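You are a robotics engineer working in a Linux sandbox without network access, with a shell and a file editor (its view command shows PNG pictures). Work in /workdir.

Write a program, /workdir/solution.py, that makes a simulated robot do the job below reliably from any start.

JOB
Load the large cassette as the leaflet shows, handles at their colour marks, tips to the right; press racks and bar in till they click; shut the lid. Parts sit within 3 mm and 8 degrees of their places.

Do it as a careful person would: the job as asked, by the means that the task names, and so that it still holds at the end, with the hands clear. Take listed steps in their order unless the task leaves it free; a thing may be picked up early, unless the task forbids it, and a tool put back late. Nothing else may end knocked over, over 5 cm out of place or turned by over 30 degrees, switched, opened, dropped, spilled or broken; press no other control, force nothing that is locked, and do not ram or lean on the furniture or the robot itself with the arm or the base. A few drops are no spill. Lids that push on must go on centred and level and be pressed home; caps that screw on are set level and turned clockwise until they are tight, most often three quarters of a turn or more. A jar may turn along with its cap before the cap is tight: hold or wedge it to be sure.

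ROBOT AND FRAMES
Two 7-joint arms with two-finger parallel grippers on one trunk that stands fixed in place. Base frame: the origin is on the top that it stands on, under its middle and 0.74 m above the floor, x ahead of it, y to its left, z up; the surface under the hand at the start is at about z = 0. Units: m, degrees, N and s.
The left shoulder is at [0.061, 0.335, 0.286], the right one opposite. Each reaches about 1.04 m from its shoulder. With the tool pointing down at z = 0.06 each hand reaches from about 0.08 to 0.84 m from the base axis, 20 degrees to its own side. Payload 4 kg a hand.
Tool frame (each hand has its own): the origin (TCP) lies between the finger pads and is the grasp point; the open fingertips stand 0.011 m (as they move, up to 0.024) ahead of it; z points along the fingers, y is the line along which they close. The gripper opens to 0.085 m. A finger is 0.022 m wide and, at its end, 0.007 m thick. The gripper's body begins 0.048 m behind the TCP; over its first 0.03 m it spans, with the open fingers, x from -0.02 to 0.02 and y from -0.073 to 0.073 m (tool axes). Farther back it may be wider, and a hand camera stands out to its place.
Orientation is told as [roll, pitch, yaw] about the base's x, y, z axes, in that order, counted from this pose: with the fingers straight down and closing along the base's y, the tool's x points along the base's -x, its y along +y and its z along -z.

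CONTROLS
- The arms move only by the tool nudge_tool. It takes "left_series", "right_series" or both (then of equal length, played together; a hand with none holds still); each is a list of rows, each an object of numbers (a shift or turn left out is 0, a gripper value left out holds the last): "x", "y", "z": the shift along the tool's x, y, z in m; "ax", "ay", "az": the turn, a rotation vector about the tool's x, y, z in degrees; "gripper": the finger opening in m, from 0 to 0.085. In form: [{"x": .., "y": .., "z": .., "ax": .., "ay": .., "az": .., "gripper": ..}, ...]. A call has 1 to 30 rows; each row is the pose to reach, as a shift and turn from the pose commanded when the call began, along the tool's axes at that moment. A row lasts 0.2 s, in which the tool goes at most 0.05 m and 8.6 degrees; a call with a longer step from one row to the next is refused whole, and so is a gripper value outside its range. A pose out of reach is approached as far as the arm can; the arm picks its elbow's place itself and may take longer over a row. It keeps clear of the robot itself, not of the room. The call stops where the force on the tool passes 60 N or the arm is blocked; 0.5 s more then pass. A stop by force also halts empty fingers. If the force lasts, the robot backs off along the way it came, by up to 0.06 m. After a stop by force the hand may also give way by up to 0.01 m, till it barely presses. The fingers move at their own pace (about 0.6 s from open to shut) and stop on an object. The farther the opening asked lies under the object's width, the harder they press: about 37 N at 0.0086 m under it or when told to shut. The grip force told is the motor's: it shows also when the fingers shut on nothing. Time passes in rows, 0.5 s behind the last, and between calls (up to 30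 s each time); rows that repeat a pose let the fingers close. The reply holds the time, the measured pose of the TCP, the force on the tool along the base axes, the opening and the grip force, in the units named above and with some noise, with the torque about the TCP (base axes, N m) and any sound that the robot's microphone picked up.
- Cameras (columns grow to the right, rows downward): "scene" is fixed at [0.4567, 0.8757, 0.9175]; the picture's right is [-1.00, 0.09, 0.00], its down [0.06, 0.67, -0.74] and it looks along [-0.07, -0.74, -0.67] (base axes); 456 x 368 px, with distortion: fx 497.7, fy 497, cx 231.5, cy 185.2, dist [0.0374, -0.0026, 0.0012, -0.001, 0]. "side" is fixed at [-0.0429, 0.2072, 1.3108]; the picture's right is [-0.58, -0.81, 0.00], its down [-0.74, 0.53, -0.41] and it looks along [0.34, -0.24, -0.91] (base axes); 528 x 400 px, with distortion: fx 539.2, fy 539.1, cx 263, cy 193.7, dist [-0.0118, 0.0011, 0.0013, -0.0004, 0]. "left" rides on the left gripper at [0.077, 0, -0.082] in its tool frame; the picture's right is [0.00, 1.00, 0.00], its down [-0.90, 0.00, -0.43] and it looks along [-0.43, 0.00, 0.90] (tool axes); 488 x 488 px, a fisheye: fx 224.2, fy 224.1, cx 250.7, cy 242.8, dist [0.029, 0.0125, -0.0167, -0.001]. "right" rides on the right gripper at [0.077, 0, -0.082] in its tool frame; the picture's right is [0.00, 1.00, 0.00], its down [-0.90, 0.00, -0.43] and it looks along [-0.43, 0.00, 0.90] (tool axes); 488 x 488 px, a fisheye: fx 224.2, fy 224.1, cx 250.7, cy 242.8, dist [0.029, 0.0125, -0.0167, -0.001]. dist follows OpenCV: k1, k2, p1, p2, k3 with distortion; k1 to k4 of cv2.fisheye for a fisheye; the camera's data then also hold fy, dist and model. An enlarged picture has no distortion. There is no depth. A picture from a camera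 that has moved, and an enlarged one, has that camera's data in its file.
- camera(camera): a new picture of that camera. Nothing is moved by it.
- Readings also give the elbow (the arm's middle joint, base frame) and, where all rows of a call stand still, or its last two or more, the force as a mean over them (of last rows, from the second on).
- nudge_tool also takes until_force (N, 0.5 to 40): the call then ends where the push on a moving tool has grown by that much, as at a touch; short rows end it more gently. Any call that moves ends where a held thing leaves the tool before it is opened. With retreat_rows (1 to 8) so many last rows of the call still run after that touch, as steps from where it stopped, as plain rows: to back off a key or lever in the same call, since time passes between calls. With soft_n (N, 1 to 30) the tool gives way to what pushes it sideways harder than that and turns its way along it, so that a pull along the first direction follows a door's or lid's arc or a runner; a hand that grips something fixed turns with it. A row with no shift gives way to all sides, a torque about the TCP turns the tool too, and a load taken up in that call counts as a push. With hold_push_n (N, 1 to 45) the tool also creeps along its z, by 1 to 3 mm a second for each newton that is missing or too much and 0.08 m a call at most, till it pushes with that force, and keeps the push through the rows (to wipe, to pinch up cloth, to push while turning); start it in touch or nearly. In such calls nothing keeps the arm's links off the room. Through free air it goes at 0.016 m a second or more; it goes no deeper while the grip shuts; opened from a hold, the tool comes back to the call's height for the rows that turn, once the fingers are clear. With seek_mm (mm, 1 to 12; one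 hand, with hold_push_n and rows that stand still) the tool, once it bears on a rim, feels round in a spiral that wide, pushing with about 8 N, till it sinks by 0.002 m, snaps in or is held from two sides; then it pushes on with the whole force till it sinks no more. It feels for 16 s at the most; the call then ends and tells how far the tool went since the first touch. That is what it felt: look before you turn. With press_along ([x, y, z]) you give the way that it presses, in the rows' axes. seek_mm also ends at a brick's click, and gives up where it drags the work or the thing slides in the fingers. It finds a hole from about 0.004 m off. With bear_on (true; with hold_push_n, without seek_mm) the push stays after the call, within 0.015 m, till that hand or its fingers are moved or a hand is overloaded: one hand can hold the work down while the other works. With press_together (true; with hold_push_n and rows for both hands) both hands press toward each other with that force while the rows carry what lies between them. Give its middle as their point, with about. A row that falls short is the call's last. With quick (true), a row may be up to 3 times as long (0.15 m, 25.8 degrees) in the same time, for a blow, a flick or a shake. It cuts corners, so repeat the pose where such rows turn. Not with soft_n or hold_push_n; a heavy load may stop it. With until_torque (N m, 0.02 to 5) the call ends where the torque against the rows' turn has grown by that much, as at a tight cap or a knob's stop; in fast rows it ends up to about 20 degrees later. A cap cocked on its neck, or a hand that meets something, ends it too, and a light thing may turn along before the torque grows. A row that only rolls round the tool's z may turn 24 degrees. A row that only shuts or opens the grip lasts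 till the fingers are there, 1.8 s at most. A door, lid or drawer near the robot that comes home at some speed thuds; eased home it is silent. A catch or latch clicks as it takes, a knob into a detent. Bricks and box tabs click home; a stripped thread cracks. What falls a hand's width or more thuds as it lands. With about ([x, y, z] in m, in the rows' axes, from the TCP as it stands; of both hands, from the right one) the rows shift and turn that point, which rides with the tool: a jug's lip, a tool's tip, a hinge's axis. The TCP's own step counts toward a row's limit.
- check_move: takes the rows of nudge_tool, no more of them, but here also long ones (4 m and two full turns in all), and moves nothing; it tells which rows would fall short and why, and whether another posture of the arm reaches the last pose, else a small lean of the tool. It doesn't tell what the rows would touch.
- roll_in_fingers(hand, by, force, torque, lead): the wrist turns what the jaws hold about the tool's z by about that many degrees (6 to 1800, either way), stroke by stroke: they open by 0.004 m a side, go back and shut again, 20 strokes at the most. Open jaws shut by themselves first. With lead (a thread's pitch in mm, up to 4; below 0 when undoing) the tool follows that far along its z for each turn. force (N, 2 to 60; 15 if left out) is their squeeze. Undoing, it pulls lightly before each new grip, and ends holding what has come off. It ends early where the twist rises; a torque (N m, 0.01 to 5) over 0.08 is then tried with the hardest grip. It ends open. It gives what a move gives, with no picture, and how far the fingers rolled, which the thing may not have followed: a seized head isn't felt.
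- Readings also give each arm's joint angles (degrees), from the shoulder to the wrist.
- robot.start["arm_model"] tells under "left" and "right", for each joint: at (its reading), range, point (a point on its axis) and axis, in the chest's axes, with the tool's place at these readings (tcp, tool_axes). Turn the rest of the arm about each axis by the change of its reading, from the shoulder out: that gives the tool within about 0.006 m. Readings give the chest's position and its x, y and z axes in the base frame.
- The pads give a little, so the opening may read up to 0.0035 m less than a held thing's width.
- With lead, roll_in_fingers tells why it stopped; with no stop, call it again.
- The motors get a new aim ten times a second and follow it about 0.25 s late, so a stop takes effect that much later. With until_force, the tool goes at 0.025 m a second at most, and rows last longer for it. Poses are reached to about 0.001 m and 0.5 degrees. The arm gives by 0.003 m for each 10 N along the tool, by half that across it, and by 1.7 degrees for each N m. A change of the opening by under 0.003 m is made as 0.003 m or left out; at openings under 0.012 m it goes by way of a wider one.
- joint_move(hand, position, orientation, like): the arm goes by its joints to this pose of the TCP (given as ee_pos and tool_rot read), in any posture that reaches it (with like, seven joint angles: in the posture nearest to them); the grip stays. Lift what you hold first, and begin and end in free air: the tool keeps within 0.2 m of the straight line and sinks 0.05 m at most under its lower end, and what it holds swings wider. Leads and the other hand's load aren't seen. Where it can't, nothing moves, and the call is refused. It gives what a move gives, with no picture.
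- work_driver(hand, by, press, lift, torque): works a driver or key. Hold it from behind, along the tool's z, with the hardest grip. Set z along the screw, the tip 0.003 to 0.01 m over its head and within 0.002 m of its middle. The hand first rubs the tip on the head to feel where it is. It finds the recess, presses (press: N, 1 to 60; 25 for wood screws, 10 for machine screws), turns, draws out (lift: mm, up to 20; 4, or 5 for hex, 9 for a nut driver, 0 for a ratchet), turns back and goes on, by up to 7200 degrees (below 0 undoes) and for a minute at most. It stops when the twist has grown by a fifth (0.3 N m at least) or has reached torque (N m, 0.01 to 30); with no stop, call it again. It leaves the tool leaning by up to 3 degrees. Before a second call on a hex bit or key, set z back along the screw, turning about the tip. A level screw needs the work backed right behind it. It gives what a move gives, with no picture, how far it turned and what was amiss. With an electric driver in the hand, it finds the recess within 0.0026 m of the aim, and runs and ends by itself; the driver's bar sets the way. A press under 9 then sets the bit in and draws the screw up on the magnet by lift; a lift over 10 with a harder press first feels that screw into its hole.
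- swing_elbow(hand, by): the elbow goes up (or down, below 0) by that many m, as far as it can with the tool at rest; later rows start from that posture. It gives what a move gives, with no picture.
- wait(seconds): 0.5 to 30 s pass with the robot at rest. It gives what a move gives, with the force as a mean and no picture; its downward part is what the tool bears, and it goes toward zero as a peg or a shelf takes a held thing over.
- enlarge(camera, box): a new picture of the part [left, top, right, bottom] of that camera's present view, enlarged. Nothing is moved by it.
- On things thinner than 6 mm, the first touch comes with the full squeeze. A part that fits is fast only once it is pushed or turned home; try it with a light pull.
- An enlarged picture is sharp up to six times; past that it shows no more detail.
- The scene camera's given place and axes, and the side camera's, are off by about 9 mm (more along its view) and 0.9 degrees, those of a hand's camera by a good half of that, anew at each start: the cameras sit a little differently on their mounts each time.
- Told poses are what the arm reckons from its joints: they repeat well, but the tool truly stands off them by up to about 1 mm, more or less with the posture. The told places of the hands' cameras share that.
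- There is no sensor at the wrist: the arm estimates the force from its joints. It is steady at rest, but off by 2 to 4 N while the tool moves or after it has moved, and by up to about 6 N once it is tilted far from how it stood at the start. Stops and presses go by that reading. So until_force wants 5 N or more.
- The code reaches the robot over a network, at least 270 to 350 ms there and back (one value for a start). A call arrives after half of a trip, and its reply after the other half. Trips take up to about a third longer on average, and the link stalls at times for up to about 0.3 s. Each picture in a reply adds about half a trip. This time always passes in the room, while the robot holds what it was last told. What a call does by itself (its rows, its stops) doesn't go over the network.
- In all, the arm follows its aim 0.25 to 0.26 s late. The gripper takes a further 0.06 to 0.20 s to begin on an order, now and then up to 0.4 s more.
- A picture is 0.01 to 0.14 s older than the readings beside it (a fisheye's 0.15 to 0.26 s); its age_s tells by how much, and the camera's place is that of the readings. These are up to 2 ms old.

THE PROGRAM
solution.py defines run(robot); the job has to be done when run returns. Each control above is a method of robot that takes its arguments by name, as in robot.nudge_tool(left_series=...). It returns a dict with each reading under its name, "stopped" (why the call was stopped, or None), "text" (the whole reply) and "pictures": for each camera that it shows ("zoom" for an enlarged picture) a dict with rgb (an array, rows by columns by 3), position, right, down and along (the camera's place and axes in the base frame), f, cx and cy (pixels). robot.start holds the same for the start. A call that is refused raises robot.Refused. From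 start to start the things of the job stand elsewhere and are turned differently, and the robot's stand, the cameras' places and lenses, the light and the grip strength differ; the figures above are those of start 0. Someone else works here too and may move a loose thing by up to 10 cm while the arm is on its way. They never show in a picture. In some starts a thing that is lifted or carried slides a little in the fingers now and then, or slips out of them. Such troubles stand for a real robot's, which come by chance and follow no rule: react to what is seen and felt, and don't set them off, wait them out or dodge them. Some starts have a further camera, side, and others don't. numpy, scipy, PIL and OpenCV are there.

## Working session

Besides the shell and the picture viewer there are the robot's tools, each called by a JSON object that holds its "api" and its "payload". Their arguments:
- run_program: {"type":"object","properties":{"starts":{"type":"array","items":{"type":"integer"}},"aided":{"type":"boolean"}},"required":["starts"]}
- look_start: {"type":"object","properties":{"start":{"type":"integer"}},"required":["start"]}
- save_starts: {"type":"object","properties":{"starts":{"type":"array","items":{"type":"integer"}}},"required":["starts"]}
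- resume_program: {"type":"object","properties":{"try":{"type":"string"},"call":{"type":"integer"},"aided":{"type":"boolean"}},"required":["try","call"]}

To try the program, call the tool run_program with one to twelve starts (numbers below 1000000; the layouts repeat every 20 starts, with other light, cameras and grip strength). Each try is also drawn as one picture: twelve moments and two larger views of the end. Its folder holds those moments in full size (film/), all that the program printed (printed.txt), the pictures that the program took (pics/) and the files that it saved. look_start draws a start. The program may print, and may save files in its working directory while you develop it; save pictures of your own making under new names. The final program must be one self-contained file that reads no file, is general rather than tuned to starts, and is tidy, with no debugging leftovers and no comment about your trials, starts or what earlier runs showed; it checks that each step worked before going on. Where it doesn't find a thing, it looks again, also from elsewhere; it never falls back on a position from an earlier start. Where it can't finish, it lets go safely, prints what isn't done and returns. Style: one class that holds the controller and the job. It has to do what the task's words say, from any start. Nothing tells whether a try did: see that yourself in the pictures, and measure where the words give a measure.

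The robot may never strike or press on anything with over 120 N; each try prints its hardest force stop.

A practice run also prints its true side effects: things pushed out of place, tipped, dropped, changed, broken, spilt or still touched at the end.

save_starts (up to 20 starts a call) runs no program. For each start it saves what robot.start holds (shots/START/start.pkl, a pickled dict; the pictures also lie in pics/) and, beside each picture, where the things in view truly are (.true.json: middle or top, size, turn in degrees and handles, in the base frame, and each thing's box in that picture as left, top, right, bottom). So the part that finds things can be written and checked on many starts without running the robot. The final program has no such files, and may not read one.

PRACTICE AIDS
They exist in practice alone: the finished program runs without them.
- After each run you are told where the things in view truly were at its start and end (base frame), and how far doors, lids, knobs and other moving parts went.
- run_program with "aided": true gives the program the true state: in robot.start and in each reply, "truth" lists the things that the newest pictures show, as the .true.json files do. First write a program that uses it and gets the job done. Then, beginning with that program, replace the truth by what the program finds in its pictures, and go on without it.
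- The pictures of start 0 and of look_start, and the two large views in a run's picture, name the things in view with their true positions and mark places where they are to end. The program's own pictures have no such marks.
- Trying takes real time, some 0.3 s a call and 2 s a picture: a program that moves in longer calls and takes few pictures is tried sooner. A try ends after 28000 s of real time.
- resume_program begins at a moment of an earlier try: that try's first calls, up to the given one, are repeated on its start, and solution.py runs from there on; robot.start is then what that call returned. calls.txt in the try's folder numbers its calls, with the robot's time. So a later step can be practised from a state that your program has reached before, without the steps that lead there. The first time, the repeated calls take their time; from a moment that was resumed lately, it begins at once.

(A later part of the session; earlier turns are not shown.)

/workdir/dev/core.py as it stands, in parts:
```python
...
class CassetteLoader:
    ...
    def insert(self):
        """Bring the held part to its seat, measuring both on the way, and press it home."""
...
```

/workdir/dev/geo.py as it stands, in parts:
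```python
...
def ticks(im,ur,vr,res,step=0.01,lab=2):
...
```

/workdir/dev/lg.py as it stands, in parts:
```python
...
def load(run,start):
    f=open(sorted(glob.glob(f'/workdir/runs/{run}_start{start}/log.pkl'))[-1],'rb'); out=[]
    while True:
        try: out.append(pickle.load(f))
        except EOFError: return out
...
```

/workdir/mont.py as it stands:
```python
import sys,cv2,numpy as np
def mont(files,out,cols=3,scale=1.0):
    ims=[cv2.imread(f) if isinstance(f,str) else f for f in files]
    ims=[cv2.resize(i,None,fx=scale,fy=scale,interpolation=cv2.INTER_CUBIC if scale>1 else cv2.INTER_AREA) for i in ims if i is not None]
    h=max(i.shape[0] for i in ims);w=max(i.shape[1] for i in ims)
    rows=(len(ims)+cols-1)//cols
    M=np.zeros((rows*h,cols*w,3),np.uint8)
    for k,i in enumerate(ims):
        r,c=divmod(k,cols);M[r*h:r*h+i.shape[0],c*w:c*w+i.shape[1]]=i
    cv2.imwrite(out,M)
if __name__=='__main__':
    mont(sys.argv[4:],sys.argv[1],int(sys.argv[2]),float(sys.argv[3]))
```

View /workdir/v/a.png

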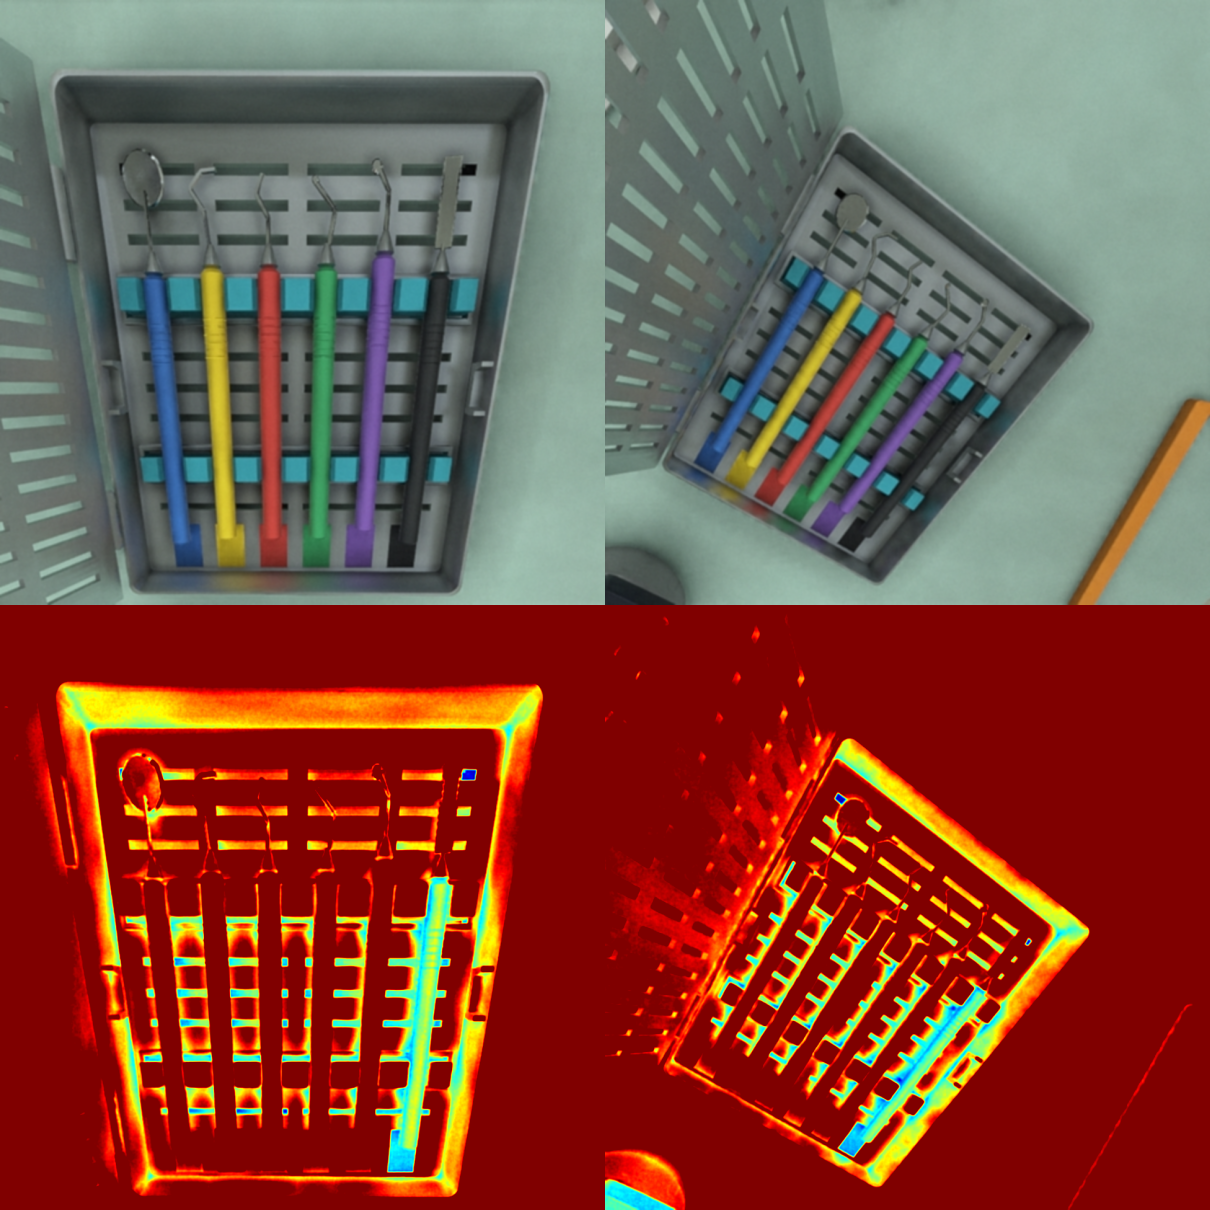

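```bash
cd /workdir/dev; python - <<'E'
from lg import *
log=load('011',2)
for n in (677,):
    for t in log[n][2]['truth']: print({k:v for k,v in t.items() if k not in('box',)})
E
sed -n 744,775p ../runs/011_start2/trace.txt | cut -c1-140
```

```text
{'name': 'large steel cassette', 'centre': [0.228, -0.064, 0.018], 'size': [0.204, 0.18, 0.035], 'yaw': 0.0, 'tilt': 0, 'foot_top_z': [0.0, 0.035]}
{'name': 'blue mirror', 'centre': [0.233, -0.002, 0.019], 'size': [0.163, 0.018, 0.01], 'yaw': 0.0, 'tilt': 15, 'foot_top_z': [0.012, 0.026]}
{'name': 'yellow probe', 'centre': [0.231, -0.027, 0.019], 'size': [0.154, 0.012, 0.01], 'yaw': 0.0, 'tilt': 15, 'foot_top_z': [0.013, 0.025]}
{'name': 'red scaler', 'centre': [0.231, -0.052, 0.019], 'size': [0.154, 0.012, 0.01], 'yaw': 0.0, 'tilt': 15, 'foot_top_z': [0.013, 0.025]}
{'name': 'green plugger', 'centre': [0.231, -0.077, 0.019], 'size': [0.154, 0.012, 0.01], 'yaw': 0.0, 'tilt': 15, 'foot_top_z': [0.013, 0.025]}
{'name': 'purple burnisher', 'centre': [0.236, -0.102, 0.019], 'size': [0.154, 0.012, 0.01], 'yaw': 0.0, 'tilt': 15, 'foot_top_z': [0.013, 0.025]}
{'name': 'black spatula', 'centre': [0.232, -0.127, 0.019], 'size': [0.161, 0.01, 0.01], 'yaw': 0.0, 'tilt': 15, 'foot_top_z': [0.013, 0.025]}
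{'name': 'notched rack', 'centre': [0.265, -0.064, 0.015], 'size': [0.012, 0.156, 0.018], 'yaw': 180.0, 'tilt': 0, 'foot_top_z': [0.006, 0.024]}
{'name': 'notched rack', 'centre': [0.191, -0.064, 0.015], 'size': [0.012, 0.156, 0.018], 'yaw': 0.0, 'tilt': 0, 'foot_top_z': [0.006, 0.024]}
{'name': 'orange holding bar', 'centre': [0.262, -0.298, 0.005], 'size': [0.014, 0.172, 0.01], 'yaw': -70.0, 'tilt': 0, 'foot_top_z': [0.0, 0.01]}
{'name': 'large cassette lid', 'centre': [0.229, 0.063, 0.125], 'handles': [[0.229, 0.1, 0.214]], 'moves': 'turns', 'axis': [-1.0, 0.0, 0.0], 'pivot': [0.229, 0.028, 0.037], 'now': 112.0, 'shut_open': [0.0, 112.0]}
{'name': 'green trap lid', 'centre': [0.24, 0.6, 0.107], 'size': [0.088, 0.088, 0.043], 'yaw': -90.0, 'tilt': 0, 'foot_top_z': [0.085, 0.128]}
{'name': 'suction trap', 'centre': [0.24, 0.6, 0.049], 'size': [0.17, 0.14, 0.098], 'yaw': -90.0, 'tilt': 0, 'foot_top_z': [0.0, 0.098]}
{'name': 'instrument rest', 'centre': [0.255, 0.212, 0.01], 'size': [0.13, 0.196, 0.02], 'yaw': -105.0, 'tilt': 0, 'foot_top_z': [0.0, 0.02]}
{'name': 'clogged strainer', 'centre': [0.21, 0.765, 0.04], 'size': [0.06, 0.06, 0.079], 'yaw': -90.0, 'tilt': 0, 'foot_top_z': [0.0, 0.079]}
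{'name': 'red waste tray', 'centre': [0.23, 0.41, 0.014], 'size': [0.12, 0.12, 0.028], 'yaw': -90.0, 'tilt': 0, 'foot_top_z': [0.0, 0.028]}
   plan purple instrument P(0.2150 -0.1017 0.0190 y-0.5 p-0.0 r0.0) -> plan c=7.5 seat=P(-0.0150 -0.0375 0.0190 y0.0 p0.0 r0.0) roll=0 g=P(0
>> pick [purple instrument P(0.2150 -0.1017 0.0190 y-0.5 p-0.0 r0.0)]
#408 nudge t=750 [0.2514, -0.1032, 0.0915] [-0.2, -30.3, 179.5] F [0.8, 1.4, 1.6] g 0.0145 q [60, 41, 40, 113, -38, 71, 3] 
#409 swing t=752 [0.2513, -0.1029, 0.0919] [-0.4, -30.2, 179.6] F [1.3, 1.9, 0.7] g 0.0145 q [42, 36, 13, 112, -26, 62, -12] right hand out 
#410 nudge t=754 [0.2512, -0.1029, 0.0919] [-0.4, -30.2, 179.6] F [1.3, 1.9, 0.6] g 0.0205 q [42, 36, 13, 113, -26, 62, -12] 
#411 enlarge [153, 100, 356, 303]
#412 nudge t=756 [0.2326, -0.1025, 0.0662] [0.2, -30.2, 179.4] F [1.7, 1.5, 2.0] g 0.0205 q [43, 38, 12, 116, -28, 56, -11] 
#413 nudge t=758 [0.2189, -0.1014, 0.0417] [0.1, -29.6, 178.9] F [3.5, -0.5, 7.2] g 0.0205 q [43, 41, 10, 119, -30, 50, -9] 
#414 nudge t=760 [0.2186, -0.1013, 0.0404] [0.0, -29.6, 178.8] F [3.9, 0.7, 5.3] g 0.0096 q [43, 41, 10, 119, -30, 50, -9] 
#415 nudge t=762 [0.237, -0.1025, 0.0865] [0.0, -30.0, 179.3] F [2.1, 0.2, 1.1] g 0.0096 q [42, 36, 12, 115, -26, 59, -13] 
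>> insert []
#416 nudge t=764 [0.2202, -0.0815, 0.1005] [0.1, -30.0, -179.8] F [1.3, -0.3, 1.9] g 0.0096 q [46, 34, 11, 114, -26, 61, -16] 
#417 enlarge [89, 57, 419, 387]
   check_grasp  -> . in tool P(-0.0012 0.0001 -0.0257 y-179.3 p29.0 r-0.3) ov=0.90/1.00
   fit_cassette  -> 0.798 P(0.2277 -0.0643 0.0000 y-0.1 p0.0 r0.0) 
#418 nudge t=766 [0.2237, -0.0924, 0.0661] [0.1, -29.2, 179.2] F [0.6, 1.2, 2.9] g 0.0096 q [44, 38, 10, 117, -28, 54, -13] 
#419 enlarge [89, 57, 419, 387]
   check_grasp  -> . in tool P(-0.0011 0.0002 -0.0260 y-179.3 p30.1 r-0.3) ov=0.91/0.81
   fit_cassette  -> 0.800 P(0.2273 -0.0642 0.0000 y-0.0 p0.0 r0.0) 
#420 nudge t=768 [0.2243, -0.1018, 0.0622] [0.0, -29.9, 179.2] F [1.8, -0.2, 1.9] g 0.0096 q [42, 38, 10, 118, -28, 54, -11] 
#421 nudge t=770 [0.2247, -0.1011, 0.0411] [0.1, -30.4, 179.6] F [-0.8, -0.7, 1.7] g 0.0096 q [42, 42, 9, 117, -29, 52, -10] 
#422 nudge t=771 [0.2247, -0.101, 0.0411] [0.1, -30.4, 179.6] F [-0.4, 0.3, 1.7] g 0.0145 q [42, 42, 9, 117, -29, 52, -10] 
#423 nudge t=773 [0.2347, -0.1011, 0.0581] [0.1, -30.4, 179.6] F [0.5, -1.4, 2.2] g 0.0145 q [41, 40, 10, 116, -27, 55, -11] 
#424 nudge t=774 [0.2501, -0.1011, 0.0846] [0.1, -30.4, 179.6] F [1.3, 0.6, 2.4] g 0.0145 q [41, 37, 11, 112, -25, 61, -13] 
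>> review []
>> find_cassette []
#425 nudge t=777 [0.1507, -0.0649, 0.1872] [-0.2, 0.2, 179.9] F [1.4, 0.0, 0.4] g 0.0145 q [94, 6, 25, 126, -3, 48, -67] 
#426 enlarge [154, 45, 352, 242]
#427 nudge t=779 [0.1617, -0.0134, 0.2532] [-0.2, -0.2, -149.8] F [1.4, 0.0, -0.3] g 0.0145 q [91, 7, 22, 110, -3, 64, -38] 
#428 enlarge [203, 71, 401, 269]
   fit_cassette  -> 0.979 P(0.2280 -0.0648 0.0000 y-0.1 p0.0 r0.0) 
   measure blue instrument P(0.2120 -0.0019 0.0190 y-0.1 p0.0 r0.0) -> True  ov=0.94/0.90
```

```bash
cd /workdir/dev; python - <<'E'
from lg import *
log=load('011',2)
for key in ('black sp','blue mi','yellow pr','purple bu'):
    last=None; out=[]
    for n,(name,kw,rep) in enumerate(log):
        if isinstance(rep,str): continue
        for t in rep.get('truth') or []:
            if t['name'].startswith(key):
                cur=(round(t['centre'][2]*1000),t['tilt'])
                if cur!=last: out.append('#%d z%d t%d'%(n,*cur))
                last=cur
    print(key,'; '.join(out[:22]))
import json
print([ (t['name'][:6],t['tilt']) for t in json.load(open('/workdir/shots/3/pics/000_scene.true.json')) if 'tilt' in t][:8] if glob.glob('/workdir/shots/3/pics/000_scene.true.json') else glob.glob('/workdir/shots/3/*/*'))
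E
```

```text
black sp #0 z19 t11; #162 z19 t12; #163 z69 t11; #164 z229 t11; #165 z231 t25; #166 z78 t33; #168 z44 t32; #170 z39 t33; #171 z19 t32; #172 z19 t23; #222 z19 t22; #249 z19 t21; #310 z19 t20; #364 z19 t19; #366 z69 t19; #367 z79 t19; #368 z79 t18; #369 z44 t19; #371 z40 t19; #372 z21 t19; #373 z19 t15; #390 z68 t15
blue mi #0 z19 t12; #162 z19 t14; #195 z71 t14; #196 z70 t14; #197 z281 t14; #198 z65 t13; #200 z20 t13; #201 z5 t13; #202 z5 t15; #216 z55 t15; #217 z78 t1; #219 z41 t2; #220 z42 t2; #221 z38 t2; #222 z20 t2; #223 z19 t8; #278 z19 t9; #345 z19 t10; #365 z19 t11; #366 z19 t12; #372 z19 t13; #388 z19 t14
yellow pr #0 z19 t11; #162 z19 t14; #194 z19 t15; #240 z71 t15; #241 z280 t14; #242 z279 t16; #243 z78 t15; #244 z79 t15; #245 z42 t15; #247 z38 t15; #248 z19 t15
purple bu #0 z19 t11; #162 z19 t14; #194 z19 t15; #335 z71 t15; #336 z229 t14; #337 z229 t15; #339 z78 t15; #341 z43 t15; #343 z38 t15; #344 z19 t15; #364 z23 t13; #365 z19 t15; #415 z65 t15; #416 z79 t15; #418 z45 t15; #420 z41 t15; #421 z19 t15; #464 z65 t15; #465 z78 t15; #467 z44 t15; #469 z40 t15; #470 z20 t15
[]
```

```bash
cd /workdir; ls -la v pics dev/*.py shots/3 | head -70
```

```text
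-rw-r--r-- 1 agent agent  2154 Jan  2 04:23 dev/cal0.py
-rw-r--r-- 1 agent agent  2056 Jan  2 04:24 dev/cal1.py
-rw-r--r-- 1 agent agent  2483 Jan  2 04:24 dev/cal2.py
-rw-r--r-- 1 agent agent  1467 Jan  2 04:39 dev/col.py
-rw-r--r-- 1 agent agent 74129 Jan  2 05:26 dev/core.py
-rw-r--r-- 1 agent agent   541 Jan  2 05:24 dev/ed.py
-rw-r--r-- 1 agent agent  5006 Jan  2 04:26 dev/ex_base.py
-rw-r--r-- 1 agent agent  2078 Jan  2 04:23 dev/geo.py
-rw-r--r-- 1 agent agent  1481 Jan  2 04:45 dev/lg.py
-rw-r--r-- 1 agent agent   931 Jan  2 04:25 dev/meas.py
-rw-r--r-- 1 agent agent   451 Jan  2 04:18 dev/pk.py
-rw-r--r-- 1 agent agent   388 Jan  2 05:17 dev/pv.py
-rw-r--r-- 1 agent agent  1300 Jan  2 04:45 dev/rec.py
-rw-r--r-- 1 agent agent   401 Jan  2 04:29 dev/t.py
-rw-r--r-- 1 agent agent  1219 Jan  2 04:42 dev/t0.py
-rw-r--r-- 1 agent agent   247 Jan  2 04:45 dev/t1.py
-rw-r--r-- 1 agent agent   776 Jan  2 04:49 dev/t2.py
-rw-r--r-- 1 agent agent  1154 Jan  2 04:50 dev/t3.py
-rw-r--r-- 1 agent agent   870 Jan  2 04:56 dev/t4.py
-rw-r--r-- 1 agent agent   458 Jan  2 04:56 dev/t5.py
-rw-r--r-- 1 agent agent  2413 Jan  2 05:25 dev/t6.py
-rw-r--r-- 1 agent agent   484 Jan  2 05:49 dev/t7.py
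-rw-r--r-- 1 agent agent   505 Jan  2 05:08 dev/t_elbow.py
-rw-r--r-- 1 agent agent  2332 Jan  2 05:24 dev/t_job.py
-rw-r--r-- 1 agent agent  1149 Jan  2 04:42 dev/t_survey.py

pics:
total 8
drwxr-xr-x  2 agent agent 4096 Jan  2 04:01 .
drwxr-xr-x 10 agent agent 4096 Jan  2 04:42 ..

shots/3:
total 2524
drwxr-xr-x  3 agent agent    4096 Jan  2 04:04 .
drwxr-xr-x 22 agent agent    4096 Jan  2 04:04 ..
drwxr-xr-x  2 agent agent    4096 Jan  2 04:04 pics
-rw-r--r--  1 agent agent 2571339 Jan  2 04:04 start.pkl

v:
total 2324
drwxr-xr-x  2 agent agent    4096 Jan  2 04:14 .
drwxr-xr-x 10 agent agent    4096 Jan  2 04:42 ..
-rw-r--r--  1 agent agent 1289566 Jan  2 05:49 a.png
-rw-r--r--  1 agent agent 1080891 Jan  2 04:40 b.png
```

```bash
cd /workdir; ls runs/002_start0/pics | grep png | tr '\n' ' '; echo; ls runs/003_start0/pics | grep png | tr '\n' ' '; echo; cat dev/meas.py | head -30; python - <<'E'
import json,glob
for f in glob.glob('/workdir/shots/3/pics/*true.json')[:1]:
    d=json.load(open(f)); d=d if isinstance(d,list) else d.get('things',d)
    print(set(k for t in d for k in t))
E
```

```text
000_left.png 000_right.png 000_scene.png 000_side.png 001_zoom.png 003_left.png 004_zoom.png 005_zoom.png 006_zoom.png 007_zoom.png 010_left.png 011_zoom.png 016_right.png 017_zoom.png 019_zoom.png 
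000_left.png 000_right.png 000_scene.png 000_side.png 005_zoom.png 007_zoom.png 010_zoom.png 012_zoom.png 015_zoom.png 017_zoom.png 021_zoom.png 022_zoom.png 023_zoom.png 024_zoom.png 025_zoom.png 026_zoom.png 029_zoom.png 030_zoom.png 031_zoom.png 034_zoom.png 035_zoom.png 037_zoom.png 040_zoom.png 045_zoom.png 046_zoom.png 047_zoom.png 051_zoom.png 052_zoom.png 053_zoom.png 054_zoom.png 055_zoom.png 
from cal2 import *
import sys; sys.path.insert(0,'/workdir'); from mont import mont
p=load('004','leaf4'); im=p['rgb'][:,:,::-1]
src=(np.float32([[861.5,821.5],[1240.5,821.5],[1246,1163.5],[877.5,1163.5]])-[634,634]+.5)/1.3-.5
def lv(ur,vr,res):
    dst=np.float32([[(x-ur[0])/res,(vr[1]-y)/res] for x,y in((.102,-.09),(-.102,-.09),(-.102,.09),(.102,.09))])
    a=cv2.warpPerspective(im,cv2.getPerspectiveTransform(src.astype(np.float32),dst),(int((ur[1]-ur[0])/res),int((vr[1]-vr[0])/res)),flags=cv2.INTER_CUBIC)
    return ticks(a,ur,vr,res,.002,2)
A=[lv((.042,.092),(.048,.078),7e-5),lv((-.092,-.042),(.048,.078),7e-5)]
Ri=rz(-66.5); O=np.array([0.3483,0.0672,0.019-0.003])
for n,ur,vr in (('tips1',(.054,.104),(0,.03)),('inst',(-.07,-.02),(0,.03)),('tips3',(.054,.104),(0,.03)),('inst2',(-.07,-.02),(0,.03))):
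    A.append(ticks(rect(load('004',n),c,O,Ri[:,0],Ri[:,1],ur,vr,7e-5),ur,vr,7e-5,.002))
mont(A,'/workdir/v/a.png',2)
{'yaw', 'box', 'foot_top_z', 'handles', 'name', 'size', 'tilt', 'axis', 'now', 'centre', 'shut_open', 'moves', 'pivot'}
```

```bash
cd /workdir/dev; cat > leaf.py <<'E'
from cal2 import *
import sys; sys.path.insert(0,'/workdir'); from mont import mont
p=load('004','leaf4'); im=p['rgb'][:,:,::-1]
src=(np.float32([[861.5,821.5],[1240.5,821.5],[1246,1163.5],[877.5,1163.5]])-[634,634]+.5)/1.3-.5
def lv(ur,vr,res):
    dst=np.float32([[(x-ur[0])/res,(vr[1]-y)/res] for x,y in((.102,-.09),(-.102,-.09),(-.102,.09),(.102,.09))])
    a=cv2.warpPerspective(im,cv2.getPerspectiveTransform(src.astype(np.float32),dst),(int((ur[1]-ur[0])/res),int((vr[1]-vr[0])/res)),flags=cv2.INTER_CUBIC)
    return ticks(a,ur,vr,res,.01,2)
cv2.imwrite('/workdir/v/a.png',lv((-.11,.11),(-.095,.095),2e-4))
E
python leaf.py | tail -1
```

```text
(no output)
```

View /workdir/v/a.png

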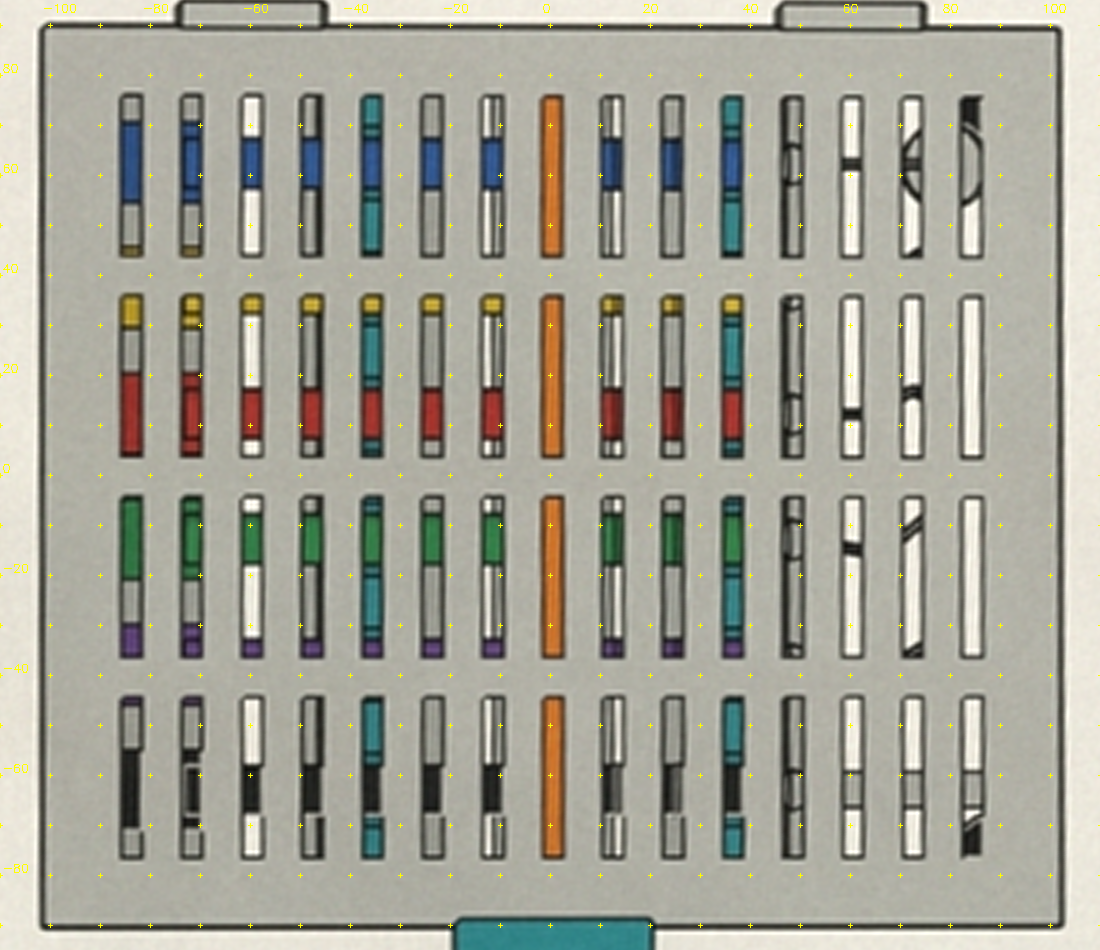

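```bash
cd /workdir/dev; python meas.py | tail -1
```

```text
(no output)
```

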